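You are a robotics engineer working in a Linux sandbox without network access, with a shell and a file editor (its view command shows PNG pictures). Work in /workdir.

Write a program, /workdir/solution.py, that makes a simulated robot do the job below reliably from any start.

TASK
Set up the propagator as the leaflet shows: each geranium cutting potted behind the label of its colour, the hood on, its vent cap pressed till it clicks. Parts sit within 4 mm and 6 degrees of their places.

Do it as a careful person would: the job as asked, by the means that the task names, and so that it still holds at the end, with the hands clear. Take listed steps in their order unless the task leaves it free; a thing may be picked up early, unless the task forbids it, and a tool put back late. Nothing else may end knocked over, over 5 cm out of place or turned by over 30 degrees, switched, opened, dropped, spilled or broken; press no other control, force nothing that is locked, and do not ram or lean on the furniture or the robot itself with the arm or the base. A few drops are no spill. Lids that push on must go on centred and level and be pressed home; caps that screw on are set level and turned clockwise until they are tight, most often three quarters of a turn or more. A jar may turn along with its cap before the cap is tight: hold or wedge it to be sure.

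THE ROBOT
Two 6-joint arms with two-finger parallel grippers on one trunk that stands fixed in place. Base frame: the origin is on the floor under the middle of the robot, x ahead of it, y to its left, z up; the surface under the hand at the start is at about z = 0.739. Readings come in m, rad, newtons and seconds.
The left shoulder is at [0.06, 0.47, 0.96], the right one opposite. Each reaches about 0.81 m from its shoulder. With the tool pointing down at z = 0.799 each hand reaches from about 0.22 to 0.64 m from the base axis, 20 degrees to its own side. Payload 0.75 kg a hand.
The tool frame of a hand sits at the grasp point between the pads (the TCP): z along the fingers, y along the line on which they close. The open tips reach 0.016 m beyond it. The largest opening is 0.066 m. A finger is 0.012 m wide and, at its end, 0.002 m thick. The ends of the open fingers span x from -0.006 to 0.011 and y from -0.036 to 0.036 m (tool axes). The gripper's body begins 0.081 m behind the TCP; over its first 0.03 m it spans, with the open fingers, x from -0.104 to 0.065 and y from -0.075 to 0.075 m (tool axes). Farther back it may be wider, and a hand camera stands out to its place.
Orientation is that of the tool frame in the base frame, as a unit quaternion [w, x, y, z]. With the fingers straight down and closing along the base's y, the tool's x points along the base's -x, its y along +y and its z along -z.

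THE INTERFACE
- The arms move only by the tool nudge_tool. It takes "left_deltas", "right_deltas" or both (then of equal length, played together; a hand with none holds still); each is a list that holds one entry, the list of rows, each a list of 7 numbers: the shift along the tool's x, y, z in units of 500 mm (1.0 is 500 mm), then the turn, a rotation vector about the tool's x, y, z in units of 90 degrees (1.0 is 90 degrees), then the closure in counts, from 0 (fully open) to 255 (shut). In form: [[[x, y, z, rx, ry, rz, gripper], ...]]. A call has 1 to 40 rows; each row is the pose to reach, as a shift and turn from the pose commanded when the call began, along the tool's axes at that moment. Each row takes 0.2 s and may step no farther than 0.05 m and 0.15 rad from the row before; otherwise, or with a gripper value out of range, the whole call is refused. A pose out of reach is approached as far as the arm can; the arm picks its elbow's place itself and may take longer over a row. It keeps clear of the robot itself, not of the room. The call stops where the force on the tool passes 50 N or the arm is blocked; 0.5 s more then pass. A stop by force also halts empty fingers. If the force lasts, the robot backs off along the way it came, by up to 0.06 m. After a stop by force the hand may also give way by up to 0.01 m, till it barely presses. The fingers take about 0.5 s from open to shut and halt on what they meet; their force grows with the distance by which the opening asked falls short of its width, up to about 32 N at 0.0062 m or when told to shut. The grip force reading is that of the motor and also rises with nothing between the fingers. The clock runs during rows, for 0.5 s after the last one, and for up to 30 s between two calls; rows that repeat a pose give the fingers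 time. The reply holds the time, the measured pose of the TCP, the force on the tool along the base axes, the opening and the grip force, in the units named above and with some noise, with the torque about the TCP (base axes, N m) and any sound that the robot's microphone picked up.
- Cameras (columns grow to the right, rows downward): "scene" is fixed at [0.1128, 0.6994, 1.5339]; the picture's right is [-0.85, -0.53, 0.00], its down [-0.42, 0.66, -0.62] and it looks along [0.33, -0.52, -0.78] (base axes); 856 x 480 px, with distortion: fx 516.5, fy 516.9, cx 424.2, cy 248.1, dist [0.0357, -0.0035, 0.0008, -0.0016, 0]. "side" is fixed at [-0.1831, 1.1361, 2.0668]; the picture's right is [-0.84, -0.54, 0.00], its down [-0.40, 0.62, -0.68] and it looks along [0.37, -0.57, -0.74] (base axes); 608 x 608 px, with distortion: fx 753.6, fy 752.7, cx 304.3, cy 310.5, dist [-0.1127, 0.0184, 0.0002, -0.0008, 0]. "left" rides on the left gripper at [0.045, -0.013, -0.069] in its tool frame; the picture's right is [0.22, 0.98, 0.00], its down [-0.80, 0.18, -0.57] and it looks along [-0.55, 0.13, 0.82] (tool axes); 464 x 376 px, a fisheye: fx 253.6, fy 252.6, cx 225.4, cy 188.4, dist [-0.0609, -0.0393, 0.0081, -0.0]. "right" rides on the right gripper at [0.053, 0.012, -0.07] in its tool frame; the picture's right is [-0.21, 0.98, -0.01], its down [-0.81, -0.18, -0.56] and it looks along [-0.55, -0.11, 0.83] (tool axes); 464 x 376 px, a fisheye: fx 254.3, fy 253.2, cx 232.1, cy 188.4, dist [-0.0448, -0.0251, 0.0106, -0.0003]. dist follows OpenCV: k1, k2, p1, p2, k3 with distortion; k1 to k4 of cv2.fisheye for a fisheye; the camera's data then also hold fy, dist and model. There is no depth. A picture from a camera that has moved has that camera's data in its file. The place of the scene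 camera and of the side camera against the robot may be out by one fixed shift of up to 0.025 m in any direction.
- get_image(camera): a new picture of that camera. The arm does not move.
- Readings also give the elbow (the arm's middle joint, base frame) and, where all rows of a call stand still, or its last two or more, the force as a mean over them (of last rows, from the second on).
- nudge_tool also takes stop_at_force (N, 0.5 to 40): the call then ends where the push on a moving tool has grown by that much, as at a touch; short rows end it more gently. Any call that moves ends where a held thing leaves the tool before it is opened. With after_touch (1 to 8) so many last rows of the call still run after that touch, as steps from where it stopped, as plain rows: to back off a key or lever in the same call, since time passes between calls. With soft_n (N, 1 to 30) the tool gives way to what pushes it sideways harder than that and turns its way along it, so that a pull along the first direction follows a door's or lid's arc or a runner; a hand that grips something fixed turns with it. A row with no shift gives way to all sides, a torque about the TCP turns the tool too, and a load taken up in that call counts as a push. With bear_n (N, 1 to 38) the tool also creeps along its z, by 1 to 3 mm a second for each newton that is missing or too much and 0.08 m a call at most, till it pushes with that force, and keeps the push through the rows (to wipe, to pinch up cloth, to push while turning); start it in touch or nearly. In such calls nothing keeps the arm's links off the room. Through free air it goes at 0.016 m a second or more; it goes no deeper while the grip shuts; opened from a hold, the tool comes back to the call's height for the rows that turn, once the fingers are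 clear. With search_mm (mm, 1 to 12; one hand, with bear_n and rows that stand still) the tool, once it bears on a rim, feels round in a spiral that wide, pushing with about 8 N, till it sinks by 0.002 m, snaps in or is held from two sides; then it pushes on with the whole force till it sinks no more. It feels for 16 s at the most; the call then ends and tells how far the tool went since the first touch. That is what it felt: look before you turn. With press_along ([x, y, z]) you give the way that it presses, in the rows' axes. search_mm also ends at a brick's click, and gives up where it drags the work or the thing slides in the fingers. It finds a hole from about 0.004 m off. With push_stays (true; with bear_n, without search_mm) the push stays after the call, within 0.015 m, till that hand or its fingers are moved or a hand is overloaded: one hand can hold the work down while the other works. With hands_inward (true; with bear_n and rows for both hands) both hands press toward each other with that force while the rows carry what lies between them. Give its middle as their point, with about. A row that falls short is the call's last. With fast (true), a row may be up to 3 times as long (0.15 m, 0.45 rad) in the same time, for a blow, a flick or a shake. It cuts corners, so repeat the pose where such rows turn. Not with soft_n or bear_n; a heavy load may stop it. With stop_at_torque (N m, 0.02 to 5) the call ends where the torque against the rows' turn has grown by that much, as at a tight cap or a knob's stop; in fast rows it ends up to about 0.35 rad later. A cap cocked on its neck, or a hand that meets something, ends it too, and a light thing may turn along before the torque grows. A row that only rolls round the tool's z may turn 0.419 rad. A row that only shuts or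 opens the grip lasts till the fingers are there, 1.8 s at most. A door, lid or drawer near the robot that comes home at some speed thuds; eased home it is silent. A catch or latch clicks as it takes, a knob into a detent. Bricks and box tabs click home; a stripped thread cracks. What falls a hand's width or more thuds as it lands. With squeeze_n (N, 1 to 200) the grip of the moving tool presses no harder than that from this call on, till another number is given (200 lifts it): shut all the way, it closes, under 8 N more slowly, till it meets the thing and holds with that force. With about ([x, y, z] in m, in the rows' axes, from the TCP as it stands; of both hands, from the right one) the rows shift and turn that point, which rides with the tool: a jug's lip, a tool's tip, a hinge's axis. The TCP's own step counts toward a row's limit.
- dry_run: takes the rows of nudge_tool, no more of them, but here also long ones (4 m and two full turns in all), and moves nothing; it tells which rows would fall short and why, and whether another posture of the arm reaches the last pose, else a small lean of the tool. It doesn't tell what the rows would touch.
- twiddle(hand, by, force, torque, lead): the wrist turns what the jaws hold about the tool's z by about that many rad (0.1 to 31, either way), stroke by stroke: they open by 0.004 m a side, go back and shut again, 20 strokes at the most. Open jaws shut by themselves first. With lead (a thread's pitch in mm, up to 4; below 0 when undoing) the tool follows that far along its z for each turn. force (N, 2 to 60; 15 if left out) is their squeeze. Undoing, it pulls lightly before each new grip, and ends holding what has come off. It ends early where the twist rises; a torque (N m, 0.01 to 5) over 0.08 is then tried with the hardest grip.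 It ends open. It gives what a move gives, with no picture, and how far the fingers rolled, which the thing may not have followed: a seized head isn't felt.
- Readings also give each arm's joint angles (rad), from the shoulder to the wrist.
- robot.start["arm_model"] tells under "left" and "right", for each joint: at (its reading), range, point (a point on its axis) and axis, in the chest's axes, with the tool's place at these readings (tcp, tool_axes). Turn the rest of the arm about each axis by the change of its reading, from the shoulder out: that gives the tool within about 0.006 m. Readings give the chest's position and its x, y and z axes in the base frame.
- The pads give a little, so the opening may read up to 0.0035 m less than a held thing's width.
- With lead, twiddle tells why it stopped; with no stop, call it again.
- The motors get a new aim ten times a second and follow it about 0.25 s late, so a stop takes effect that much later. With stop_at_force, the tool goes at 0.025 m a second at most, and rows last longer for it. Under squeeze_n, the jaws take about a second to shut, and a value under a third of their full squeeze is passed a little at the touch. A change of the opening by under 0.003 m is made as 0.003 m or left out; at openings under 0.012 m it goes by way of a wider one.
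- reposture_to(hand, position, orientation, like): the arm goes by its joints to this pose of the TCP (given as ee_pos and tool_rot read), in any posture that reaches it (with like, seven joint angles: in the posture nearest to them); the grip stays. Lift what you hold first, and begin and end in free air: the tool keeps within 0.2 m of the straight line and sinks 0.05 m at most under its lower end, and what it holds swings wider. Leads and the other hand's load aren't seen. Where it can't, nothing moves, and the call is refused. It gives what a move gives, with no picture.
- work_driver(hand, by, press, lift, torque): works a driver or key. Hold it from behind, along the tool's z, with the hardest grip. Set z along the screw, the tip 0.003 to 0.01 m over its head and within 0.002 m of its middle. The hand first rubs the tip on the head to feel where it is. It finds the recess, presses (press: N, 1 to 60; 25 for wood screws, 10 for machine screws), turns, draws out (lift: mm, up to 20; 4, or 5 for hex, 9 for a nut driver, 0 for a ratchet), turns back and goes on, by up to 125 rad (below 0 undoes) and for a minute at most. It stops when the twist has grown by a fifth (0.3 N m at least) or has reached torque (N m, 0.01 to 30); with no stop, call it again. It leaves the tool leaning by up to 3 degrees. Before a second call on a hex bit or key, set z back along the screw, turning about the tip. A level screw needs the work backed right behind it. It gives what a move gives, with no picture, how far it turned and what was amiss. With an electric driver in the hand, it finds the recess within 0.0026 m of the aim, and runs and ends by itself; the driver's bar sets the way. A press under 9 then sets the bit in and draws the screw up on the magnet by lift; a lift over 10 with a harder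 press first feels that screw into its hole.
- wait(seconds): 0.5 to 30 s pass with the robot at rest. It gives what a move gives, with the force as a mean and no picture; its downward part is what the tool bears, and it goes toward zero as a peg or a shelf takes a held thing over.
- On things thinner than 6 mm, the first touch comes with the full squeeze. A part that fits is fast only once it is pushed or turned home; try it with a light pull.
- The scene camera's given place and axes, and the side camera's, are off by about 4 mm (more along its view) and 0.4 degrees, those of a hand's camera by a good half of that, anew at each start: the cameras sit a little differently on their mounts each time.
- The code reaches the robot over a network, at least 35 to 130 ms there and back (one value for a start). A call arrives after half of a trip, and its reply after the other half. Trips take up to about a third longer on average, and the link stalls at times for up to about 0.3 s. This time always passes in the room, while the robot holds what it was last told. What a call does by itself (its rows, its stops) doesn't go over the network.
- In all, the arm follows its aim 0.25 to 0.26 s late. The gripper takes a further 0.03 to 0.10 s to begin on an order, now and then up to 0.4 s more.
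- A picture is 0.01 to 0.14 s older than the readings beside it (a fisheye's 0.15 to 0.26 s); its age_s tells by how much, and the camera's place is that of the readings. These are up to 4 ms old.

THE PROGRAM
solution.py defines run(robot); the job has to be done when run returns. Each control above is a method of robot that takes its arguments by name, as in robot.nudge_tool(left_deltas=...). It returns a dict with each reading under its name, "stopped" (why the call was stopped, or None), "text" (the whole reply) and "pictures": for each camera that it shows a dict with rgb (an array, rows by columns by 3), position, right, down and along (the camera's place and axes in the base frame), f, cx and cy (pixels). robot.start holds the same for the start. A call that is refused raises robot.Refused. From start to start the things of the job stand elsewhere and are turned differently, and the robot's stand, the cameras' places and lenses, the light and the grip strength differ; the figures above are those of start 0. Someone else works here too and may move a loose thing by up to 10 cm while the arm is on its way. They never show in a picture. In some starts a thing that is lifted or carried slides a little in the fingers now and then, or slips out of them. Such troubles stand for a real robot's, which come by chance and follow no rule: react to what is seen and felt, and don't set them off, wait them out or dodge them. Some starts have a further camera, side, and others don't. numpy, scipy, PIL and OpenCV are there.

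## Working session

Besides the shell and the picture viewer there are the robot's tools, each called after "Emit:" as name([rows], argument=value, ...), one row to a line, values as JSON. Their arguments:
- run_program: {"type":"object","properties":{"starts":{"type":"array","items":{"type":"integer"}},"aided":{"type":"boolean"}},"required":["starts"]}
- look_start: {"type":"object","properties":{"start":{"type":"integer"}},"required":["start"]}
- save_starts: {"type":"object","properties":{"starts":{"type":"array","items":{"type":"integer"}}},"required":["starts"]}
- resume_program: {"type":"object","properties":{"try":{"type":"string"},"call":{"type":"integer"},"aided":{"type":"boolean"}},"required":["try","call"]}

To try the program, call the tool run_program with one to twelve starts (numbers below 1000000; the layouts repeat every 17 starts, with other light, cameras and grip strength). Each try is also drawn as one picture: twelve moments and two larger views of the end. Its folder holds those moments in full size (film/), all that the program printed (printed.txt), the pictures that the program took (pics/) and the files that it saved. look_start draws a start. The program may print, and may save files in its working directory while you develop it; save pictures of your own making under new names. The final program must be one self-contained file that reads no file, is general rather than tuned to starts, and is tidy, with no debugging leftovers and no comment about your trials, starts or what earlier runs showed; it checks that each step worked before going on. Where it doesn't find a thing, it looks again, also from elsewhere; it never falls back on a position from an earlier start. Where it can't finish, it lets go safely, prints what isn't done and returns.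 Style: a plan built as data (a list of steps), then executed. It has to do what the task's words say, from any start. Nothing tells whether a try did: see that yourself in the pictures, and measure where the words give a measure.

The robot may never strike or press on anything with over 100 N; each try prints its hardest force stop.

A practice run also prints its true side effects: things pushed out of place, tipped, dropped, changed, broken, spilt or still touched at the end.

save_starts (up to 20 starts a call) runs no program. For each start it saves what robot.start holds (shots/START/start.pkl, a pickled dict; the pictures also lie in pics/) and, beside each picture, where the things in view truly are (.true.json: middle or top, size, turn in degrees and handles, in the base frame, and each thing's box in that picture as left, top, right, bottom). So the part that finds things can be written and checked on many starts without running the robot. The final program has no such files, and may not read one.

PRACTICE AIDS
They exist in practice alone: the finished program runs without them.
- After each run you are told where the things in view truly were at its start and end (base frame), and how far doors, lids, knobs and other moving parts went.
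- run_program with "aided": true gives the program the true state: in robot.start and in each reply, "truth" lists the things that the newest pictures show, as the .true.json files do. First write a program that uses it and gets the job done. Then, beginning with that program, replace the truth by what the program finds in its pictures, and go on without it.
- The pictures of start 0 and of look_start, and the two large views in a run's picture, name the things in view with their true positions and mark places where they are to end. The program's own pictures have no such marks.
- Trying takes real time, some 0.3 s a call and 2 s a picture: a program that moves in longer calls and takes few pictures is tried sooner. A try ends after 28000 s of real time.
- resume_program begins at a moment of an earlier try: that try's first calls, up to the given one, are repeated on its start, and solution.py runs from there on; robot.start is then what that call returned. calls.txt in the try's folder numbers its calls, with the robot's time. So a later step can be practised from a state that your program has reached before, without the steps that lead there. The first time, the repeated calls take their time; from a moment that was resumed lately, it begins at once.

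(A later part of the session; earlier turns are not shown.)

```bash
cd /workdir && cat src/75_worker.py
```

```text
# ---------------------------------------------------------------- taking and seating parts

CORNERS = [np.array(signs) for signs in ((1, 1), (-1, -1), (1, -1), (-1, 1))]
BERTH = 2 * MM  # by which a label is kept off the rack's rail: a jolt to the rack would topple the others
PRESSES = (8, 14, 20, 26, 32, 38)


class Worker:
    def __init__(self, world):
        self.world = world
        self.lookout = Lookout(world)
        self.hold = self.origin = None

    def take(self, part, hold):
        """Grip a part and lift it, unless it turns out to have moved."""
        world, arm = self.world, hold.arm
        aside = world.off_groove(part)
        berth = unit(aside) * BERTH * (np.linalg.norm(aside) > 6 * MM)

        def short_of_it(distance):
            tool = part.pose @ hold.tool
            sunk = world.table.pose[2, 3] - 2 * MM - lowest(hand_parts(tool, 0))
            return pose(berth + Z * max(0.0, sunk)) @ tool @ pose(-Z * distance * MM)

        def has_moved(doubt):
            before = part.middle
            self.lookout.check(world.picture(arm.side), part, doubt)
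            return np.linalg.norm(part.middle - before) > (4 + 3 * doubt) * MM

        world.make_room(arm)
        arm.open_to(WIDEST)
        arm.travel(arm.facing(part.middle, short_of_it(0), 0.22))
        if has_moved(4):
            return
        arm.open_to(hold.grip.opening * MM)
        arm.travel(short_of_it(60))
        if has_moved(1):
            return
        arm.follow([short_of_it(22)])
        if has_moved(1):
            return
        for distance in (9, 0):
            arm.follow([short_of_it(distance)], GENTLE)
        arm.shut(part.kind.squeeze)
        if not -5 < arm.gap / MM - hold.grip.width * world.size < 3 or arm.gap < 0.7 * MM:
            part.lose()
            raise Trouble(f"the fingers missed the {part.name}")
        shortfall = (inverse(arm.tool.pose) @ part.pose @ hold.tool)[:3, 3] * [1, 0, 1]
        self.hold, arm.held = hold, part
        for each in world.arms.values():
            each.clicked = False
        self.origin = Seat(world.table, inverse(world.table.pose) @ part.pose)
        part.put(arm.tool, pose(shortfall) @ inverse(hold.tool), np.zeros(6))
        slide = choose_slide(world, arm)
        if slide:
            self.origin.local = slide[-1] @ inverse(arm.tool.pose) @ self.origin.local
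            arm.follow([raised(tool, 6 * MM) for tool in slide], GENTLE, touching=True)
        arm.follow([pose(3 * berth + Z * height) @ arm.tool.pose for height in (0.01, 0.04)], GENTLE)
        self.watch(3)

    def watch(self, doubt, target=None):
        """Look at the held part, and at what is to take it."""
        arm = self.hold.arm
        picture = self.world.picture(arm.side)
        if target:
            self.lookout.check(picture, target.root(), 2 * doubt)
        if arm.held.kind is not CUTTING:
            arm.held.doubt(doubt / 2, doubt)
            self.world.track(picture, arm.held)

    def tool_for(self, goal):
        arm = self.hold.arm
        return goal @ inverse(arm.held.pose) @ arm.tool.pose

    def insert(self, facing, attempt):
        """Lower the held part into its seat along its way in. True if it went home."""
        world, arm, seat = self.world, self.hold.arm, self.hold.seat
        part, kind = arm.held, arm.held.kind
        foot = part.shape.corners[part.shape.corners[:, 2] < 1] * MM * world.size
        axes = turn(Z * heading(inverse(part.pose) @ arm.tool.pose) * (kind.turns == ROUND))

        def goal(corner, height, along=0.0, across=0.0, cant_along=0.0, cant_across=0.0):
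            pivot = np.r_[corner * foot[:, :2].max(0), 0]
            cant = np.cross(Z, np.r_[corner * (cant_along, cant_across), 0]) * DEG
            place = np.r_[corner * (along, across), height] * MM * world.size
            return seat.pose(world) @ facing @ axes @ pose(place + pivot, rotation(cant)) @ pose(-pivot) @ axes.T

        def move(speed, *stages):
            """Gives how far the foot's corners stay from the last stage."""
            goals = [goal(leading, *stage) for stage in stages]
            arm.follow([pose(trim) @ self.tool_for(each) for each in goals], speed, touching=True)
            return moved(part.pose, foot) - moved(goals[-1], foot)

        hover, *sweep = kind.way_in
        corners = sorted(CORNERS, key=lambda corner: -arm.leeway(self.tool_for(goal(corner, *hover))))
        leading, trim = corners[attempt % 2], np.zeros(3)
        for gain in (0.7, 0.5, 0.4):
            move(GENTLE, (hover[0] + 14, *hover[1:]), hover)
            if kind.play < 1:
                self.watch(0.1, seat.parent)
            miss = (part.pose - goal(leading, *hover))[:3, 3]
            trim -= gain * miss
            if np.abs(miss @ (part.pose @ axes)[:3, :2]).max() < kind.play * MM:
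                break
        if sweep:
            trim[2] -= min(0.7 * move(CREEP, sweep[0])[:, 2].mean(), kind.play * MM)
            move(CREEP, *sweep)
        level = kind.way_in[-1][0]
        heights = np.linspace(level, kind.release, math.ceil((level - kind.release) / 10) + 1)[1:]
        return all(move(GENTLE, (height,))[:, 2].max() < 4.5 * MM for height in heights)

    def is_over(self, seat):
        distance, angle = gap_between(self.hold.arm.held.pose, seat.pose(self.world))
        return distance < 0.05 and angle < 0.3

    def deliver(self):
        world, hold = self.world, self.hold
        arm, part, seat = hold.arm, hold.arm.held, hold.seat
        obstacles = world.obstacles(part, seat.parent)

        def drawbacks(facing):
            tool = self.tool_for(raised(seat.pose(world), part.kind.release * MM) @ facing)
            return awkwardness(arm, tool, hold.grip.parting * MM, obstacles), -arm.leeway(tool)

        def above(height):
            return self.tool_for(raised(seat.pose(world), height * MM) @ facing)

        facing = np.eye(4) if seat is self.origin else min(part.turns(), key=drawbacks)
        world.make_room(arm)
        if seat.parent is world.table:
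            if not self.is_over(seat):
                arm.travel(above(25))
            self.watch(1)
            for height in (8, -1):
                arm.follow([above(height)], GENTLE, touching=height < 0)
        else:
            outlook = part.kind.way_in[0][0] + 30
            arm.travel(above(outlook))
            for attempt in range(6):
                self.watch(1.5, seat.parent)
                if self.insert(facing, attempt):
                    break
                arm.follow([raised(arm.tool.pose, 0.02), above(outlook)])
            else:
                raise Trouble(f"the {part.name} doesn't go into its place")
        part.lay(seat.parent, seat.pose(world) @ facing)
        self.hold = arm.held = None
        arm.let_go(hold.grip.parting * MM)
        part.doubt(3, 3)
        self.lookout.confirm(arm, [part])

    def is_seated(self, part, seat):
        if part.parent is not seat.parent or not part.root().parent:
            return False
        off = inverse(seat.pose(self.world)) @ part.pose
        return np.linalg.norm(off[:3, 3]) < 4 * MM and lean(off) < 6 * DEG

    def survey(self):
        self.lookout.first_survey()
        return True

    def seat(self, part, seat):
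        if not self.hold and not self.is_seated(part, seat):
            hold = choose_route(self.world, part, seat)
            if not hold.arm:
                part.lose()
                raise Trouble(f"no hand can get at the {part.name}")
            self.take(part, hold)
        if self.hold:
            self.deliver()
        return self.is_seated(part, seat)

    def stage(self, part, seat, foreseen):
        """Bring a part to a handier place if other parts, once seated, would stand in the way."""
        if not self.hold:
            hold = choose_route(self.world, part, seat, 0, foreseen)
            if not hold.arm or hold.seat is seat:
                return True
            self.take(part, hold)
        if not self.hold:
            return False
        self.deliver()
        return True

    def inspect(self, base):
        """Look once more at all that rides on the base. What isn't seen there is lost, for the next steps to mend."""
        arm = min(self.world.arms.values(), key=lambda each: np.linalg.norm(each.shoulder[:3, 3] - base.middle))
        self.world.make_room(arm)
        arm.travel(arm.view(base.middle, distance=0.25))
        riders = base.family()[1:]
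        for part in riders:
            part.doubt(2, 1)
        with contextlib.suppress(Trouble):
            self.lookout.confirm(arm, riders)
        return True

    def press(self, part):
        """Press on the middle of a part with the shut fingertips, harder and harder until it clicks."""
        world = self.world

        def over(height, yaw, pitch):
            return hand_pose(moved(part.model, Z * part.shape.corners[:, 2].max()) + Z * height * MM, yaw, pitch)

        obstacles = world.obstacles(part)
        arm, *attitude = min(itertools.product(world.arms.values(), np.arange(0, 360, 15) * DEG, PITCHES),
                             key=lambda way: awkwardness(way[0], over(0, *way[1:]), 0, obstacles))
        world.make_room(arm)
        arm.open_to(WIDEST)
        arm.travel(over(40, *attitude))
        part.doubt(1, 2)
        self.lookout.check(world.picture(arm.side), part.root(), 1)
        arm.shut(32)
        for height in (15, 3):
            arm.follow([over(height, *attitude)], GENTLE)
        arm.press_down(PRESSES)
        arm.travel(over(60, *attitude))
        arm.open_to(WIDEST)
        part.doubt(3, 3)
        self.lookout.confirm(arm, [part])
        return any(each.clicked for each in world.arms.values())

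    def put_back(self):
        self.hold.seat = self.origin
        self.deliver()

    def withdraw(self):
        if self.hold:
            self.put_back()
        for arm in self.world.arms.values():
            arm.park()
        return True

    def recover(self):
        """Free the hands of what they no longer hold or couldn't lift, and look for what has gone astray."""
        if self.hold and self.hold.arm.gap / MM < max(0.7, self.hold.grip.width - 15):
            self.hold.arm.held.lose()
            self.hold.arm.held = self.hold = None
        if self.hold and self.is_over(self.origin):
            self.put_back()
        for arm in self.world.arms.values():
            if not arm.held:
                arm.open_to(WIDEST)
        self.lookout.find_again()
```

```bash
cd /workdir && cat src/50_arm.py src/70_handling.py src/80_plan.py
```

```text
# ---------------------------------------------------------------- the arms

UPPER_ARM, FOREARM, HAND = np.array([0.05955, 0, 0.3]), 0.3, 0.1997
JOINT_RANGE = np.array([[-3.0, -1.0, 0.36, -2.9, 0.2, -3.0], [3.0, 1.21, 2.9, 2.9, 2.17, 3.0]])
FINGERTIP = np.array([4.1, 0, 15.85]) * MM
WIDEST = 66 * MM
ROW_TIME, TURN_RATE = 0.2, 0.65
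BRISK, STEADY, GENTLE, CREEP = 0.2, 0.07, 0.025, 0.005
CLICK = re.compile("heard:.*(click|snap)")

FINGERS = {side: finger_shape(side) for side in (-1, 1)}
HAND_SHAPE = Shape(0, [box("hand", (-35, 40), (-75, 75), (-150, -81)), box("hand", (-106, -30), (-30, 30), (-150, -81)),
                    box("hand", (30, 68), (-32, 32), (-115, -62)), box("hand", (-35, 35), (-45, 45), (-235, -150))])
LINK_SHAPES = (Shape(0, [box("hand", (-30, 85), (-55, 55), (-60, 335))]), Shape(0, [box("hand", (-30, 30), (-50, 50), (0, 310))]))


def links_of(joints):
    """Poses of upper arm, forearm and tool, seen from the shoulder."""
    upper = turn(Z * joints[0]) @ turn(Y * joints[1])
    fore = upper @ pose(UPPER_ARM, rotation(Y * joints[2]))
    wrist = fore @ pose(Z * FOREARM, rotation(Z * joints[3]) @ rotation(Y * joints[4]))
    return upper, fore, wrist @ pose(Z * HAND, rotation(Z * joints[5]))


def joints_of(tool):
    """Joint angles, elbow up, for a tool pose seen from the shoulder. Out of reach, the arm is stretched."""
    wrist = tool[:3, 3] - tool[:3, 2] * HAND
    upper, crook = np.linalg.norm(UPPER_ARM), math.atan2(UPPER_ARM[0], UPPER_ARM[2])
    bend = math.acos(np.clip((wrist @ wrist - upper ** 2 - FOREARM ** 2) / (2 * upper * FOREARM), -1, 1))
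    swing = math.atan2(wrist[1], wrist[0])
    lift = (math.atan2(math.hypot(*wrist[:2]), wrist[2]) - crook
            - math.atan2(FOREARM * math.sin(bend), upper + FOREARM * math.cos(bend)))
    rest = (rotation(Z * swing) @ rotation(Y * (lift + bend + crook))).T @ tool[:3, :3]
    return np.array([swing, lift, bend + crook, math.atan2(rest[1, 2], rest[0, 2]), lean(rest),
                     math.atan2(rest[2, 1], -rest[2, 0])])


def hand_pose(fingertip, yaw, pitch=0.0):
    """The tool with its fingertips at a point: pointing down, tilted by pitch toward the direction yaw."""
    return pose(fingertip, rotation(Z * yaw) @ rotation(Y * (math.pi - pitch))) @ pose(-FINGERTIP)


def in_mm(frame):
    return frame @ np.diag([MM, MM, MM, 1])


def hand_parts(tool, gap):
    return [(HAND_SHAPE, in_mm(tool))] + [(FINGERS[side], in_mm(tool @ pose(Y * side * gap / 2))) for side in FINGERS]


class Trouble(Exception):
    """A step went wrong in a way that calls for a fresh look."""


class Arm:
    """Moves a hand to true poses: it allows for the believed calibration and for the lag of its soft joints."""

    def __init__(self, world, robot, side):
        self.world, self.robot, self.side = world, robot, side
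        self.belief = belief = world.belief
        start = robot.start
        self.outward = 1 if side == "left" else -1
        self.shoulder = pose(np.add(start["chest position"], start["arm_model"][side]["point"][1]))
        self.stand = belief.add(spread([6, 6, 1], 0.2))
        self.offsets = belief.add(np.array([0.8, 0.5, 0.5, 3, 2.5, 3.5]) * DEG)
        self.jitter = belief.add(np.zeros(6))
        self.mount = belief.add(spread([1.8, 1.8, 3], 0.25))
        self.closure, self.held, self.clicked = 0, None, False
        self._read(start)
        self._lose_command()
        self.lag = np.zeros((2, 6))
        self.direction = np.zeros(6)
        self.aim = self.joints

        self.lens = inverse(self.command) @ Picture(side, start["pictures"][side]).told
        self.tool = Frame(belief, np.r_[self.stand, self.offsets, self.jitter], lambda state: self._links(state, self.joints)[2])
        self.fingers = [Thing(world, f"{side} finger", FINGERS[way], scaled=False) for way in FINGERS]
        for finger, way in zip(self.fingers, FINGERS):
            jaw = Frame(belief, self.tool.index, lambda state, way=way: self.tool.at(state) @ pose(Y * way * self.gap / 2))
            finger.put(jaw, np.eye(4), spread([0, 0.1, 0], 0))

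    def _read(self, reply):
        mirror = np.array([-1, 1, 1, -1, 1, -1]) if self.side == "left" else 1
        self.joints = np.delete(reply[f"{self.side}_joint angles"], 2) * mirror
        self.gap = reply[f"{self.side}_finger_gap"]
        self.force = np.array(reply[f"{self.side}_ft_force"])
        self.forget_jitter()
        return reply

    def forget_jitter(self):
        self.belief.reset(self.jitter, np.full(6, 0.0008))

    def _links(self, state, joints):
        shoulder = self.shoulder @ twist(state[self.stand])
        return [shoulder @ link for link in links_of(joints + state[self.offsets] + state[self.jitter])]

    def camera(self):
        joints = self.joints
        return Frame(self.belief, np.r_[self.tool.index, self.mount],
                     lambda state: self._links(state, joints)[2] @ self.lens @ twist(state[self.mount]))

    def screens(self, camera):
        """The arm's parts that can hide things from a camera."""
        *links, tool = self._links(self.belief.mean, self.joints)
        parts = [*zip(LINK_SHAPES, map(in_mm, links)), *hand_parts(tool, self.gap)]
        return parts[-2:] if camera == self.side else parts

    def joints_for(self, tool):
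        state = self.belief.mean
        return joints_of(inverse(self.shoulder @ twist(state[self.stand])) @ tool) - state[self.offsets]

    def leeway(self, tool):
        """How far, in rad, the joints stay from their limits at this pose: negative where it is out of reach."""
        joints = self.joints_for(tool)
        return min((joints - JOINT_RANGE[0]).min(), (JOINT_RANGE[1] - joints).min())

    def overhang(self, tool):
        """How far out from the shoulder the arm's weight lies: the mean of elbow, wrist and tool."""
        _, fore, hand = links_of(self.joints_for(tool))
        return sum(math.hypot(*point[:2]) for point in (fore[:3, 3], moved(fore, Z * FOREARM), hand[:3, 3])) / 3

    def drawn_in(self, tool):
        """The pose, brought toward the shoulder as far as the arm's length requires."""
        inward = pose(unit((self.shoulder[:3, 3] - tool[:3, 3]) * [1, 1, 0]) * 3 * MM)
        for _ in range(100):
            joints = self.joints_for(tool)
            if joints[2] > JOINT_RANGE[0, 2] and joints[1] < JOINT_RANGE[1, 1]:
                break
            tool = inward @ tool
        return tool

    def _command_for(self, joints):
        """The pose to ask for so that the joints, which sag and rub, come to rest at these angles."""
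        self.direction = np.clip(self.direction + (joints - self.aim) / 0.0015, -1, 1)
        self.aim = joints
        reach = np.linalg.norm(moved(links_of(joints)[1], Z * FOREARM)[:2])
        sag = np.array([0, -4 - 45 * reach, -7, 0, 0, 0]) / 1000
        friction = np.array([2.5, 6 + 23 * reach, 4, 2, 2, 2.5]) / 1000
        learnt = self.lag.mean(0) + self.direction * (self.lag[1] - self.lag[0]) / 2
        asked = joints + sag + friction * self.direction + learnt
        return self.shoulder @ links_of(np.clip(asked, JOINT_RANGE[0] - 0.03, JOINT_RANGE[1] + 0.01))[2]

    def _learn(self):
        miss = np.clip(self.aim - self.joints, -0.03, 0.03)
        shares = np.full((2, 6), 0.75)
        shares[int(self.direction[1] < 0), 1] = 0.2
        self.lag = np.clip(self.lag + shares * miss, -0.06, 0.06)
        self.aim = self.aim - 0.75 * miss
        self.command_known &= bool(np.abs(self.lag).max() < 0.045)

    def send(self, commands, closing=0, **options):
        """Play commanded poses, one a row, while the fingers close by so many counts a row."""
        poses = subdivided([self.command, *commands], 0.049, 0.148)
        for first in range(0, len(poses), 20):
            steps = [inverse(self.command) @ each for each in poses[first:first + 20]]
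            rows = []
            for step in steps:
                self.closure = min(255, self.closure + closing)
                rows.append([*(step[:3, 3] / 0.5).tolist(), *(rotation_vector(step) / (90 * DEG)).tolist(), self.closure])
            reply = self._read(self.robot.nudge_tool(**{f"{self.side}_deltas": [rows]}, **options))
            self.command = poses[first + len(steps) - 1]
            self.clicked |= bool(CLICK.search(reply["text"]))
            self.command_known &= "out of reach" not in reply["text"]
            if reply["stopped"]:
                self._lose_command()
                break
        return reply

    def _lose_command(self):
        self.command, self.command_known = self.shoulder @ links_of(self.joints)[2], False

    def _paced(self, path, speed):
        """Joint angles one row apart along a path, easing in and out, and slow where shoulder or elbow have far to go."""
        path = [self.drawn_in(tool) for tool in path[:1] + subdivided(path, 0.015, 0.1)]
        joints = np.array([self.joints_for(tool) for tool in path])
        steps = np.c_[list(map(gap_between, path, path[1:])), abs(np.diff(joints[:, 1:3], axis=0))]
        rates = speed, min(TURN_RATE, 20 * speed), 1.5 * speed + 0.03, 3 * speed + 0.06
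        clock = np.cumsum([0, *(steps / rates).max(1) + 1e-6])
        strides = np.ones(math.ceil(clock[-1] / ROW_TIME) + 1)
        strides[[0, -1]] = 0.6, 0.4
        places = np.interp(np.cumsum(strides) / strides.sum() * clock[-1], clock, np.arange(len(path))) - 1e-9
        return [self.joints_for(blend(path[int(place)], path[int(place) + 1], place % 1)) for place in places]

    def follow(self, path, speed=STEADY, touching=False):
        """Move the tool along true poses. In free air, what it falls short by is allowed for from then on."""
        commands = [self._command_for(joints) for joints in self._paced([self.tool.pose, *path], speed)]
        reply = self.send(commands + commands[-1:])
        if reply["stopped"]:
            raise Trouble(f"the {self.side} arm was stopped: {reply['stopped']}")
        if not touching:
            self._learn()

    def travel(self, goal):
        """Rise above everything on the table, swing over and come down to the goal."""
        if self.held or not self.command_known:
            self.follow([self._aloft(self.tool.pose)])
        if not self.command_known:
            self._renew_command()
        swing = np.linspace(*(self.joints_for(self.drawn_in(self._aloft(tool))) for tool in (self.tool.pose, goal)), 13)
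        path = [self._aloft(self._links(self.belief.mean, joints)[2]) for joints in np.clip(swing, *JOINT_RANGE)]
        self.follow([*path, goal], self.held.kind.pace if self.held else BRISK)

    def _aloft(self, tool):
        parts = hand_parts(tool, self.gap)
        if self.held:
            parts.append((self.held.shape, tool @ inverse(self.tool.pose) @ self.held.model))
        return raised(tool, max(0.0, self.world.ceiling() + 0.01 * bool(self.held) - lowest(parts)))

    def _renew_command(self):
        """After a stop the commanded pose is unknown: set it afresh, where the hand is."""
        x, y, z, w = Rotation.from_matrix(self.command[:3, :3]).as_quat().tolist()
        self.lag[:] = 0
        self._read(self.robot.reposture_to(hand=self.side, position=self.command[:3, 3].tolist(), orientation=[w, x, y, z]))
        self.command_known = True

    def view(self, point, swerve=0.0, pitch=0.0, distance=0.3):
        """A tool pose from which the hand's camera faces a point. swerve turns it from the shoulder's line of sight."""
        x, y, _ = point - self.shoulder[:3, 3]
        return self.facing(point, hand_pose((0, 0, 0), math.atan2(y, x) + swerve, pitch), distance)

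    def facing(self, point, tool, distance):
        """The tool pose shifted so that the hand's camera faces a point from that far."""
        return self.drawn_in(self._aloft(pose(point - moved(tool @ self.lens, Z * distance)) @ tool))

    def park(self):
        spot = self.shoulder[:3, 3] + [0.25, 0.2 * self.outward, 0.04]
        goal = hand_pose(spot, 30 * DEG * self.outward)
        if self.held:
            goal[:3, :3] = rotation(Z * (0.6 * self.outward - self.joints[0])) @ self.tool.pose[:3, :3]
            goal[:2, 3] += goal[:2, 2] * HAND / 2
        if gap_between(self.tool.pose, goal)[0] > 0.06:
            self.travel(goal)

    def open_to(self, gap):
        closure = round(255 * max(0.0, 1 - gap / WIDEST))
        if closure != self.closure:
            self.closure = closure
            self.send([self.command])

    def let_go(self, gap):
        """Open the fingers and draw them back. Should they catch inside a rim, they are first lifted out of it."""
        held_gap = self.gap
        self.open_to(gap)
        if self.gap < gap - 5 * MM:
            self.open_to(held_gap + 3 * MM)
            self.follow([raised(self.tool.pose, 0.01)], GENTLE)
            self.open_to(gap)
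        self.follow([raised(self.tool.pose @ pose(-Z * 0.04), 0.04)])
        self.open_to(WIDEST)

    def shut(self, squeeze):
        self.send([self.command] * ((255 - self.closure) // 15 + 3), closing=15, squeeze_n=squeeze)

    def press_down(self, forces):
        """Push on what lies under the fingertips, harder and harder until it clicks, and ease off again."""
        start = moved(self.tool.pose, FINGERTIP)

        def recentred(rise):
            drift = (moved(self.tool.pose, FINGERTIP) - start) * [1, 1, 0]
            return [pose((Z * rise - drift) * share) @ self.command for share in (0.25, 0.5, 0.75, 1)]

        for force in forces:
            commands = recentred(0)
            self.send(commands + commands[-1:] * 8, bear_n=force, press_along=(-self.tool.pose[2, :3]).tolist())
            if self.clicked:
                break
        for _ in range(15):
            if moved(self.tool.pose, FINGERTIP)[2] < start[2] + 0.015:
                self.send(recentred(0.012))
        self._lose_command()


# ---------------------------------------------------------------- choosing how to hold and carry a part

PITCHES = np.array([0, 7, -7, 14, -14, 21, -21, 28, -28, 34, 40, 45, 50, 55, 60, 65, 70]) * DEG
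TURNING_PITCHES = np.array([90, -90, 45, -45, 35, -35, 55, -55, 70, -70, 110, -110, 130, -130, 20, -20, 180]) * DEG
PAD_DEPTH = 4 * MM
DETOUR = 10.0
ROOM_BEHIND = 0.03  # how much nearer to the leaflet a part may be slid


@dataclass
class Seat:
    """Where a part is to go: on which parent, and at what pose on it in a kit of the nominal size."""
    parent: object
    local: np.ndarray

    def pose(self, world):
        scale = world.size if isinstance(self.parent, Part) else 1
        return self.parent.pose @ pose(self.local[:3, 3] * scale, self.local[:3, :3])


@dataclass
class Hold:
    cost: float
    arm: Arm = None
    grip: Grip = None
    tool: np.ndarray = None  # in the part's frame
    seat: Seat = None


def awkwardness(arm, tool, gap, obstacles):
    """The cost of a tool pose: tilt, nearness to the joints' limits and to other things. Infinite if it can't be had."""
    leeway = min(arm.leeway(tool), arm.leeway(raised(tool, 0.06)))
    if leeway < 0.02:
        return math.inf
    parts = hand_parts(tool, gap)
    room = clearance(parts, obstacles)
    body, *fingers = ((lowest([part]) - arm.world.table.pose[2, 3]) / MM for part in parts)
    room = min(room, body)
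    if room < 1.5 or min(fingers) < -8:
        return math.inf
    tilt = math.pi - lean(tool)
    stretch = max(0.0, np.linalg.norm(moved(tool, -Z * HAND) - arm.shoulder[:3, 3]) - 0.5)
    return ((tilt / 0.4) ** 2 + (stretch / 0.035) ** 2 + (max(0.0, 0.25 - leeway) / 0.12) ** 2 + (6 / room) ** 2
            + 0.04 * arm.joints_for(tool)[5] ** 2)


def choose_hold(world, part, start, seat, bound=math.inf, foreseen=()):
    """The easiest way to take a part at a pose and let it go at a seat, if there is one that costs less than a bound."""
    to_come = [(other.shape, other_seat.pose(world) @ inverse(other.pose) @ other.model) for other, other_seat in foreseen]
    around_start, around_goal = (world.obstacles(part, each, *dict(foreseen)) + to_come for each in (part.parent, seat.parent))
    goal = raised(seat.pose(world), part.kind.release * MM * isinstance(seat.parent, Part))
    pitches = PITCHES if is_upright(start) and is_upright(goal) else TURNING_PITCHES
    best = Hold(bound)
    for grip, pitch, arm in itertools.product(part.kind.grips, pitches, world.arms.values()):
        if grip.drawback + 2 * (pitch / 0.4) ** 2 * (pitches is PITCHES) >= best.cost:
            continue
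        plain = hand_pose(np.array(grip.point) * MM * world.size, grip.yaw * DEG, pitch) @ pose(Z * PAD_DEPTH)
        tools = [each @ plain for each in part.turns()]
        leaving = grip.drawback + min(awkwardness(arm, goal @ tool, grip.parting * MM, around_goal) for tool in tools)
        for tool in tools if leaving < best.cost else ():
            strain = max(0.0, arm.overhang(start @ tool) - part.kind.overhang) / 0.003
            cost = leaving + strain + awkwardness(arm, start @ tool, grip.opening * MM, around_start)
            if cost < best.cost:
                best = Hold(cost, arm, grip, tool, seat)
    return best


def stopovers(world, part):
    """A few free places on the table where a part can be put down to be taken anew."""
    shoulders = np.array([arm.shoulder[:2, 3] for arm in world.arms.values()])
    spots = np.indices(np.array(MAP_CELLS) // 5).reshape(2, -1).T * 5 * CELL + MAP_CORNER
    reaches = np.linalg.norm(spots[:, None] - shoulders, axis=2)
    rests = [turn(Z * heading(part.pose)) @ part.rest()] * (part.kind is not LABEL)
    if not is_upright(part.pose) and part.kind.tumbles:
        rests += [turn(Z * yaw * DEG) @ part.rest(part.kind.tumbles[0]) for yaw in range(0, 360, 60)]
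    obstacles = world.obstacles(part)

    def is_free(seat, room):
        model = in_mm(seat.pose(world))
        overhang = (moved(model, part.shape.corners)[:, :2] @ world.tabletop[:, :2].T + world.tabletop[:, 2]).max()
        return overhang < -0.015 * (part.kind is not HOOD) and clearance([(part.shape, model)], obstacles, room) >= room

    for rest, remoteness, room in itertools.product(rests, (reaches.max(1), *abs(reaches.T - 0.4)), (25, 60)):
        seats = (Seat(world.table, pose([*spot, rest[2, 3] * world.size], rest[:3, :3])) for spot in spots[remoteness.argsort()])
        yield from itertools.islice((seat for seat in seats if is_free(seat, room)), 1)


def choose_route(world, part, seat, detour=DETOUR, foreseen=()):
    """The hold with which a part starts for its seat: directly, or toward a stopover if that is worth the detour."""
    best = choose_hold(world, part, part.pose, seat, foreseen=foreseen)
    bound = best.cost - detour
    for stop in stopovers(world, part) if best.cost > DETOUR + 3 else ():
        first = choose_hold(world, part, part.pose, stop, bound)
        if first.arm:
            second = choose_hold(world, part, stop.pose(world), seat, bound - first.cost, foreseen)
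            if second.arm:
                best, bound = first, first.cost + second.cost
    return best


def choose_slide(world, arm):
    """Tool poses that slide the held part over the table until it can be lifted, or as near to that as there is room."""
    part, tool, obstacles = arm.held, arm.tool.pose, world.obstacles()
    middle, load = part.middle, [(part.shape, part.model), *hand_parts(tool, arm.gap)]

    def shift(cell):
        return pose(middle + np.r_[cell[:2], 0] * 0.012, rotation(Z * cell[2] * 3 * DEG)) @ pose(-middle)

    def room_and_depth(cell):
        shifted = [(shape, shift(cell) @ model) for shape, model in load]
        return clearance(shifted, obstacles, 10), moved(shifted[0][1], part.shape.corners)[:, 0].max()

    here = (0, 0, 0)
    first_room, first_depth = room_and_depth(here)
    first = best = (arm.overhang(tool), [here])
    frontier, seen = [first], {here}
    while frontier and best[0] > part.kind.overhang:
        overhang, path = heapq.heappop(frontier)
        room, depth = room_and_depth(path[-1])
        if room >= first_room and depth < first_depth + ROOM_BEHIND and overhang < first[0] + 0.015:
            best = min(best, (overhang, path))
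            for cell in set(itertools.product(*(range(each - 1, each + 2) for each in path[-1]))) - seen:
                seen.add(cell)
                if cell[1] <= 22 and abs(cell[2]) <= 6 and arm.leeway(shift(cell) @ tool) > 0:
                    heapq.heappush(frontier, (arm.overhang(shift(cell) @ tool), path + [cell]))
    return [shift(cell) @ tool for cell in best[1][1:]]


# ---------------------------------------------------------------- the job

ATTEMPTS = 8


@dataclass
class Step:
    action: str  # a method of Worker, which tells whether the step is seen to be done
    arguments: tuple = ()

    def parts(self):
        return [each.parent if isinstance(each, Seat) else each for each in self.arguments[:2]]

    def __str__(self):
        return " ".join([self.action, *(part.name for part in self.parts()[:1])])


def make_plan(world):
    """The leaflet's steps. The labels that stand freest on the rack, and could topple, come first."""
    parts, row = world.parts, list(zip(LEAFLET_ORDER, PLACES))

    def on(part, parent, *place):
        return parts[part], Seat(parts[parent], pose(np.array(place) * MM))

    grid = on("grid", "base", 0, 0, 28)
    pots = [on(f"{colour} pot", "grid", x, POT_ROW, -20) for colour, x in row[::-1]]
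    cuttings = [on(f"{colour} cutting", f"{colour} pot", 0, 0, 4.5) for colour, _ in row]
    labels = [on(f"{colour} label", "grid", x, LABEL_ROW, -20) for colour, x in row[::-1]]
    labels.sort(key=lambda job: -np.linalg.norm(world.off_groove(job[0])))
    hood, cap = on("hood", "base", 0, 0, 40), on("cap", "hood", VENT, 0, 93)
    return [
        *(Step("seat", job) for job in (grid, *pots)),
        Step("stage", (*hood, cuttings)),
        *(Step("seat", job) for job in (*cuttings, *labels)),
        Step("stage", (*on("cap", "base", VENT, 0, 133), [hood])),
        Step("inspect", (parts["base"],)),
        *(Step("seat", job) for job in (grid, *pots, *cuttings, *labels, hood, cap)),
        Step("press", (parts["cap"],)),
    ]


def carry_out(worker, step):
    """Work at a step until it is seen to be done. False if that doesn't come about."""
    def is_ready():
        return all(part.root().parent for part in step.parts())

    troubled = False
    for _ in range(ATTEMPTS):
        try:
            if troubled or not is_ready():
                worker.recover()
            troubled = False
            if is_ready() and getattr(worker, step.action)(*step.arguments):
                return True
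        except (Trouble, worker.world.robot.Refused) as trouble:
            print(f"{step}: {trouble}")
            troubled = True
    return False


def run(robot):
    worker = Worker(World(robot))
    carry_out(worker, Step("survey"))
    plan = make_plan(worker.world)
    left_over = list(itertools.dropwhile(lambda step: carry_out(worker, step), plan))
    carry_out(worker, Step("withdraw"))
    print("Not done: " + ", ".join(dict.fromkeys(map(str, left_over))) if left_over else "The propagator is set up.")
```

```bash
cd /workdir && cat src/55_scene.py src/65_lookout.py
```

```text
# ---------------------------------------------------------------- the table and what is on it

TABLE_HEIGHT = 0.739
LEAFLET_ORDER = ("red", "white", "pink", "purple")  # from the robot's left to its right
WELL_SEEN = 0.5
ROUND = 24


@dataclass(frozen=True)
class Grip:
    """Where the pads hold a thing (mm), the hand's yaw against it (degrees), and gaps between the pads (mm)."""
    point: tuple
    yaw: float
    width: float
    opening: float
    parting: float
    drawback: float = 0.0


@dataclass(frozen=True, eq=False)
class Kind:
    """How a kind of part is handled. Heights are mm above its seat.

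    A stage of the way in tells where the leading corner is: its height, how far it is past its place along and
    across the part (mm), and by how many degrees it leads along and across."""
    turns: int  # how many turns about its upright axis leave it the same
    grips: tuple = ()
    squeeze: float = 0.0
    pace: float = 0.15  # m/s at which it is carried
    overhang: float = math.inf  # of the arm, up to which the shoulder is sure to lift it
    way_in: tuple = ()
    release: float = 0.0
    play: float = 2.0  # how far off it may be at the first stage
    visibility: float = WELL_SEEN  # the least share of its edges that a picture shows
    tumbles: tuple = ()  # tilts in which it comes to rest when it falls over


BASE = Kind(2, visibility=0.4)
RACK = Kind(2, visibility=0.4)
GRID = Kind(1, tuple(Grip((0, POT_ROW, 5.5), yaw, 20, 36, 30) for yaw in (90, -90)), squeeze=25,
            way_in=((16, -3, -3, 1.7, 5), (7.5, -3, -3, 1.7, 5), (7.5, 2.5, -3, 1.7, 5), (7.5, 1.7, -3, 0, 5),
                    (7.5, 1, 3, 0, 5), (6.5, 0.5, 1.7, 0, 0)),
            play=1.5, visibility=0.75)
POT = Kind(ROUND, (Grip((0, 0, 47), 0, 56, 66, 64),), squeeze=12, way_in=((33,),), release=2, tumbles=(78, 180))
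CUTTING = Kind(ROUND, (Grip((0, 0, 36), 0, 38, 62, 58),), squeeze=6, way_in=((52,),), release=22,
               visibility=0.4, tumbles=(83,))
LABEL = Kind(2, (Grip((0, 0, 54), 0, 3, 22, 10), Grip((0, 0, 54), 90, 18, 32, 26, drawback=20)), squeeze=30,
             way_in=((32, -1.2, -0.7, 10), (25, -1.2, -0.7, 10), (25, -1.2, 0.7, 10), (25, 1.2, 0.7, 10), (24, 0.8, 0.5)),
             release=2, play=0.9, visibility=0.4, tumbles=(90,))
HOOD = Kind(1, tuple(Grip((0, 0, 107), yaw + skew, 49, 64, 60, abs(skew)) for skew in (0, -16, 16) for yaw in (90, -90)),
            squeeze=32, pace=0.06, overhang=0.472,
            way_in=((11, -5.5, -5.5, 2, 5), (2.5, -5.5, -5.5, 2, 5), (2.5, 4, -5.5, 2, 5), (2.5, 3, -5.5, 0, 5),
                    (2.5, 1.5, 4, 0, 5), (2, 1, 2.5, 0, 0)),
            play=2.5, visibility=0.3)
CAP = Kind(ROUND, (Grip((0, 0, 13), 0, 31, 48, 42),), squeeze=25,
           way_in=((9, -3.5, 0, 12), (1.5, -3.5, 0, 12), (1.5, 3, 0, 12), (1, 2)),
           release=-1, play=0.9, visibility=0.3, tumbles=(46, 180))


class Part(Thing):
    def __init__(self, world, name, shape, kind):
        super().__init__(world, name, shape)
        self.kind = kind
        self.last_parent = self.last_pose = None

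    def lose(self):
        if self.root().parent:
            for part in self.family():
                part.last_pose = part.pose
        self.last_parent, self.parent = self.parent or self.last_parent, None

    def turns(self):
        return [turn(Z * angle) for angle in np.linspace(0, 2 * math.pi, self.kind.turns, endpoint=False)]

    def rest(self, tilt=0, height=0):
        """The part's pose, at the nominal size, when it rests with that tilt on a level so many mm over the table."""
        tilted = turn(X * tilt * DEG)
        corners = self.shape.solids[0].corners if self.kind is CUTTING else self.shape.corners
        return raised(tilted, (height - moved(tilted, corners)[:, 2].min()) * MM)

    def lay(self, parent, where):
        """Let the part ride on a parent, at a pose given in the base frame."""
        local = inverse(parent.pose) @ where
        local[:3, 3] /= self.world.size if isinstance(parent, Thing) else 1
        self.put(parent, local, np.zeros(6))

    def doubt(self, shift, tilt):
        """Allow that the part has moved on its parent by about so many mm and degrees, in the ways that it can."""
        if self.parent is self.world.table and not is_upright(self.pose):
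            about, freedom = pose(self.middle), [1, 1, 0.3, 0.3, 0.3, 1]
        elif self.parent is self.world.table:
            about, freedom = pose(self.middle), [1, 1, 0.3 * (self.kind is LABEL), 0, 0, 1]
        elif isinstance(self.parent, Thing):
            about, freedom = pose(self.middle), np.ones(6)
        else:
            about, freedom = self.parent.pose @ pose(FINGERTIP), [1, 0.3, 1, 0.6, 1, 0.3]
        step = inverse(self.pose) @ about
        axes = step[:3, :3]
        root = np.block([[axes, np.cross(step[:3, 3], axes.T).T], [0 * axes, axes]]) * spread(shift, tilt) * freedom
        root[5] *= self.kind.turns != ROUND
        self.belief.loosen(self.own, root)

    def family(self):
        """The part and all that rides on it."""
        return [self] + [rider for part in self.world.parts.values() if part.parent is self for rider in part.family()]

    def root(self):
        return self.parent.root() if isinstance(self.parent, Part) else self


class World:
    def __init__(self, robot):
        self.robot = robot
        self.belief = belief = Belief()
        self.size_index = belief.add([0.03], 0.98)[0]
        height = belief.add([0.012], TABLE_HEIGHT)
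        self.table = Frame(belief, height, lambda state: pose(Z * state[height]))
        self.tabletop = np.array([[0, 0, 1]])  # bounds of the area that is known to be table
        self.arms = {side: Arm(self, robot, side) for side in ("left", "right")}
        self.fixed_cameras = {name: self._fixed_camera(Picture(name, data))
                              for name, data in robot.start["pictures"].items() if name not in self.arms}
        colours = sorted(LEAFLET_ORDER, key="white".__eq__)
        kit = [("base", base_shape(), BASE), ("grid", grid_shape(), GRID),
               *((f"{colour} pot", pot_shape(), POT) for colour in colours),
               ("hood", hood_shape(), HOOD), ("rack", rack_shape(), RACK), ("cap", cap_shape(), CAP),
               *((f"{colour} cutting", cutting_shape(colour), CUTTING) for colour in colours),
               *((f"{colour} label", label_shape(colour), LABEL) for colour in colours)]
        self.parts = {name: Part(self, name, shape, kind) for name, shape, kind in kit}

    def _fixed_camera(self, picture):
        error = self.belief.add(spread(13, 0.5))
        return Frame(self.belief, error, lambda state: picture.told @ twist(state[error]))

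    @property
    def size(self):
        return self.belief.mean[self.size_index]

    def known(self):
        return [part for part in self.parts.values() if part.root().parent]

    def standing(self):
        return [part for part in self.known() if all(part is not arm.held for arm in self.arms.values())]

    def obstacles(self, *exempt):
        return [(part.shape, part.model) for part in self.standing() if part not in exempt]

    def ceiling(self):
        """A height that clears everything on the table."""
        tops = [moved(model, shape.corners)[:, 2].max() for shape, model in self.obstacles()]
        return max([self.table.pose[2, 3] + 0.115, *tops]) + 0.025

    def off_groove(self, label):
        """The way from the rack's groove to a label that stands on the rack."""
        rack = self.parts["rack"]
        if label.kind is not LABEL or not (rack.parent and label.parent and is_upright(label.pose)):
            return np.zeros(3)
        return rack.pose[:3, 1] * (inverse(rack.pose) @ label.pose)[1, 3]

    def make_room(self, arm):
        for other in self.arms.values():
            if other is not arm:
                other.park()

    def picture(self, camera):
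        return self.situate(Picture(camera, self.robot.get_image(camera=camera)["pictures"][camera]))

    def situate(self, picture):
        picture.camera = self.fixed_cameras.get(picture.name) or self.arms[picture.name].camera()
        picture.screens = [part for arm in self.arms.values() for part in arm.screens(picture.name)]
        return picture

    def fit(self, picture, things, needed=0.0):
        """Fit things together, leaving out those that the picture doesn't bear out.

        Gives the share of their edges that was found, or None if they aren't in view."""
        fit = Fit(self, picture, things).search().refine()
        if not fit.edges:
            return None
        support = fit.support
        overall = np.average(list(support.values()), weights=[edges.share.sum() for edges in fit.edges.values()])
        if overall >= needed:
            borne_out = [thing for thing in support if support[thing] >= min(WELL_SEEN, needed or 1)]
            if len(borne_out) < len(support):
                fit.keep(borne_out).refine((2.5, 2))
            if fit.edges:
                fit.accept()
        return overall

    def track(self, picture, part):
        """Follow a part with all that rides on it, searching wider if need be. False if it is gone, None if out of view."""
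        for shift, tilt, margin in ((0, 0, 0), (8, 4, 0.1)):
            cov = self.belief.cov.copy()
            part.doubt(shift, tilt)
            needed = part.kind.visibility + margin
            support = self.fit(picture, part.family(), needed)
            if support is None and not shift:
                return None
            if support is not None and support >= needed:
                return True
            self.belief.cov = cov
        return False


AHEAD = np.array([0.5, 0.15, TABLE_HEIGHT])
# Where each hand's camera is aimed, from the base's middle (m), with the hand's swerve and pitch (degrees).
OUTLOOKS = {
    "right": [(-0.07, -0.1, 0, 0), (-0.13, -0.22, 0, 10), (-0.09, -0.22, 55, -10), (-0.02, -0.24, -55, 10), (0.08, -0.22, 0, 15)],
    "left": [(-0.07, 0.1, 0, 0), (0.12, 0, 0, 15), (0.05, 0.15, -55, 10), (-0.02, 0.2, 55, -10), (0.08, 0.3, 0, -10),
             (0.06, 0.28, -65, -15)],
}


class Lookout:
    """Finds the parts, at first and whenever one is not where it was thought to be."""

    def __init__(self, world):
        self.world = world

    def fixed_pictures(self):
        for arm in self.world.arms.values():
            arm.park()
        return [self.world.picture(camera) for camera in sorted(self.world.fixed_cameras)]

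    def picture_of(self, arm, point, swerve, pitch, distance=0.3):
        self.world.make_room(arm)
        arm.travel(arm.view(point, swerve * DEG, pitch * DEG, distance))
        return self.world.picture(arm.side)

    def first_survey(self):
        """Calibrate all cameras on the large parts, then find the rest in all pictures together."""
        world, parts = self.world, self.world.parts
        pictures = self.fixed_pictures()
        for picture in pictures:
            self.register(picture)
        for side, outlooks in OUTLOOKS.items():
            for x, y, swerve, pitch in outlooks:
                middle = parts["base"].middle if parts["base"].parent else AHEAD
                pictures.append(self.picture_of(world.arms[side], middle + [x, y, 0], swerve, pitch))
                self.register(pictures[-1])
            world.fit(pictures[-1], world.arms[side].fingers)
        self.find(pictures, [part for part in parts.values() if not part.parent])
        feet = [moved(part.model, part.shape.corners)[:, :2] for part in world.known()]
        if feet:
            world.tabletop = ConvexHull(np.vstack(feet)).equations

    def register(self, picture):
        """Fit a picture to the known parts, and take up further landmarks that it shows beyond doubt."""
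        world = self.world
        known = world.known()
        if known and (world.fit(picture, known, WELL_SEEN) or 0) < WELL_SEEN:
            return
        for part in world.parts.values():
            if part.kind in (BASE, GRID, POT) and not part.parent:
                score, place = Survey(world, [picture], world.known()).search(part, [part.rest()], *self.whereabouts(part))[0]
                self.suppose(part, place)
                fit = Fit(world, picture, [part]).search()
                part.doubt(40, 15)
                if score > CONVINCING and fit.refine().support.get(part, 0) > max(0.65, part.kind.visibility):
                    fit.accept()
                else:
                    part.parent = None

    def whereabouts(self, part):
        """A point and a radius within which a part is to be expected."""
        parts = self.world.parts
        if part.last_parent:
            return part.last_pose[:3, 3], 0.2
        if part.kind is LABEL and parts["rack"].parent:
            return parts["rack"].middle, 0.13
        return (parts["base"].middle, 0.42) if parts["base"].parent else (AHEAD, 0.5)

    def find(self, pictures, parts, fallen=False):
        """Take up those parts whose colours and edges agree with the pictures at some pose."""
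        world, belief = self.world, self.world.belief
        survey = Survey(world, pictures, world.standing())
        for part in parts:
            levels = {RACK_PLATE * (part.kind is LABEL), *[0, 36] * fallen}
            candidates = [each for tilt in (0, *part.kind.tumbles * fallen)
                          for each in survey.search(part, [part.rest(tilt, level) for level in levels], *self.whereabouts(part))]
            if part.last_parent in world.known():
                self.suppose(part, part.last_pose)
                candidates.insert(0, (survey.score(part) + CONVINCING, part.last_pose))
            twins = [other.middle for other in world.standing() if other.kind is part.kind and other is not part]
            before, best, to_beat = (belief.mean, belief.cov), None, CONVINCING + WELL_SEEN
            for score, place in candidates:
                if score > max(CONVINCING / 2, to_beat - 1):
                    belief.mean, belief.cov = map(np.copy, before)
                    support = self.adopt(pictures, part, place)
                    is_taken = any(np.linalg.norm(twin - part.middle) < 15 * MM for twin in twins)
                    is_seen = support > min(WELL_SEEN, part.kind.visibility) or place is part.last_pose
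                    if score + support > to_beat and is_seen and not is_taken:
                        best, to_beat = place, score + support
            belief.mean, belief.cov = before
            part.parent = None
            if best is not None:
                self.adopt(pictures, part, best)
                if part.kind is LABEL and not is_upright(best) and survey.is_reversed(part):
                    self.adopt(pictures, part, pose(2 * part.middle - part.pose[:3, 3], part.pose[:3, :3]) @ turn(X * math.pi))
                survey.allow_for([part])

    def suppose(self, part, place):
        world, rack = self.world, self.world.parts["rack"]
        if part.kind is LABEL and is_upright(place) and rack.parent and np.linalg.norm(place[:3, 3] - rack.middle) < 0.1:
            place = pose(place[:3, 3], rack.pose[:3, :3])
        if part.kind in (BASE, HOOD) and place[1, 0] > 0:
            place = place @ turn(Z * math.pi)
        part.lay(part.last_parent if place is part.last_pose else world.table, place)
        part.doubt(4, 300 / part.shape.radius)

    def adopt(self, pictures, part, place):
        """Take a part to be near a pose and fit it to the nearest pictures. Gives the share of its edges that they show."""
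        self.suppose(part, place)
        supports = []
        for picture in sorted(pictures, key=lambda each: np.linalg.norm(each.camera.pose[:3, 3] - part.middle) / each.focal[0]):
            for arm in self.world.arms.values():
                arm.forget_jitter()
            support = self.world.fit(picture, part.family(), part.kind.visibility) if len(supports) < 5 else None
            supports += [] if support is None else [support]
        return sum(supports) / max(2, len(supports))

    def colour_score(self, pictures, part):
        others = [other for other in self.world.standing() if other is not part]
        return Survey(self.world, pictures, others).score(part)

    def check(self, picture, part, doubt):
        """Follow a part that may have moved by about so many mm, or give it up as lost."""
        part.doubt(doubt, doubt / 2)
        tracked = self.world.track(picture, part)
        if not tracked:
            needed = 0.1 if tracked is None else 0.4 if part.kind.visibility < WELL_SEEN else math.inf
            if self.colour_score([picture], part) < needed:
                part.lose()
                raise Trouble(f"the {part.name} is not where it was")
        return picture

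    def shows(self, picture, part):
        support = Fit(self.world, picture, [part]).refine().support.get(part, 0)
        return support > part.kind.visibility + 0.1 or self.colour_score([picture], part) > 0.4

    def confirm(self, arm, parts):
        """See that parts are where they are thought to be, from further sides if need be. Those that aren't are lost."""
        root = parts[0].root()
        try:
            for swerve in (None, -40, 40, 0):
                if swerve is None:
                    picture = self.world.picture(arm.side)
                else:
                    picture = self.picture_of(arm, parts[0].middle, swerve, 0, 0.22)
                self.check(picture, root, 2)
                parts = [part for part in parts if not self.shows(picture, part)]
                if not parts:
                    return
            raise Trouble(f"the {parts[0].name} is not seen in its place")
        finally:
            for part in parts[::-1]:
                part.lose()

    def find_again(self):
        """Look for the parts whose places aren't known, from more and more sides."""
        world = self.world
        pictures = self.fixed_pictures()
        for part in world.parts.values():
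            for offset in ((0, 0, 0), (-0.1, 0.12, 0), (0.05, -0.15, 0)):
                if part.parent or part.kind is RACK:
                    break
                point = self.whereabouts(part)[0] + offset
                point[2] = world.table.pose[2, 3] + 0.03
                free = [arm for arm in world.arms.values() if not arm.held]
                arm = min(free, key=lambda each: np.linalg.norm(each.shoulder[:3, 3] - point))
                pictures += [self.picture_of(arm, point, swerve, pitch) for swerve, pitch in ((-60, -5), (0, -20), (60, -5))]
                self.find(pictures, [part], fallen=bool(part.kind.tumbles))
```

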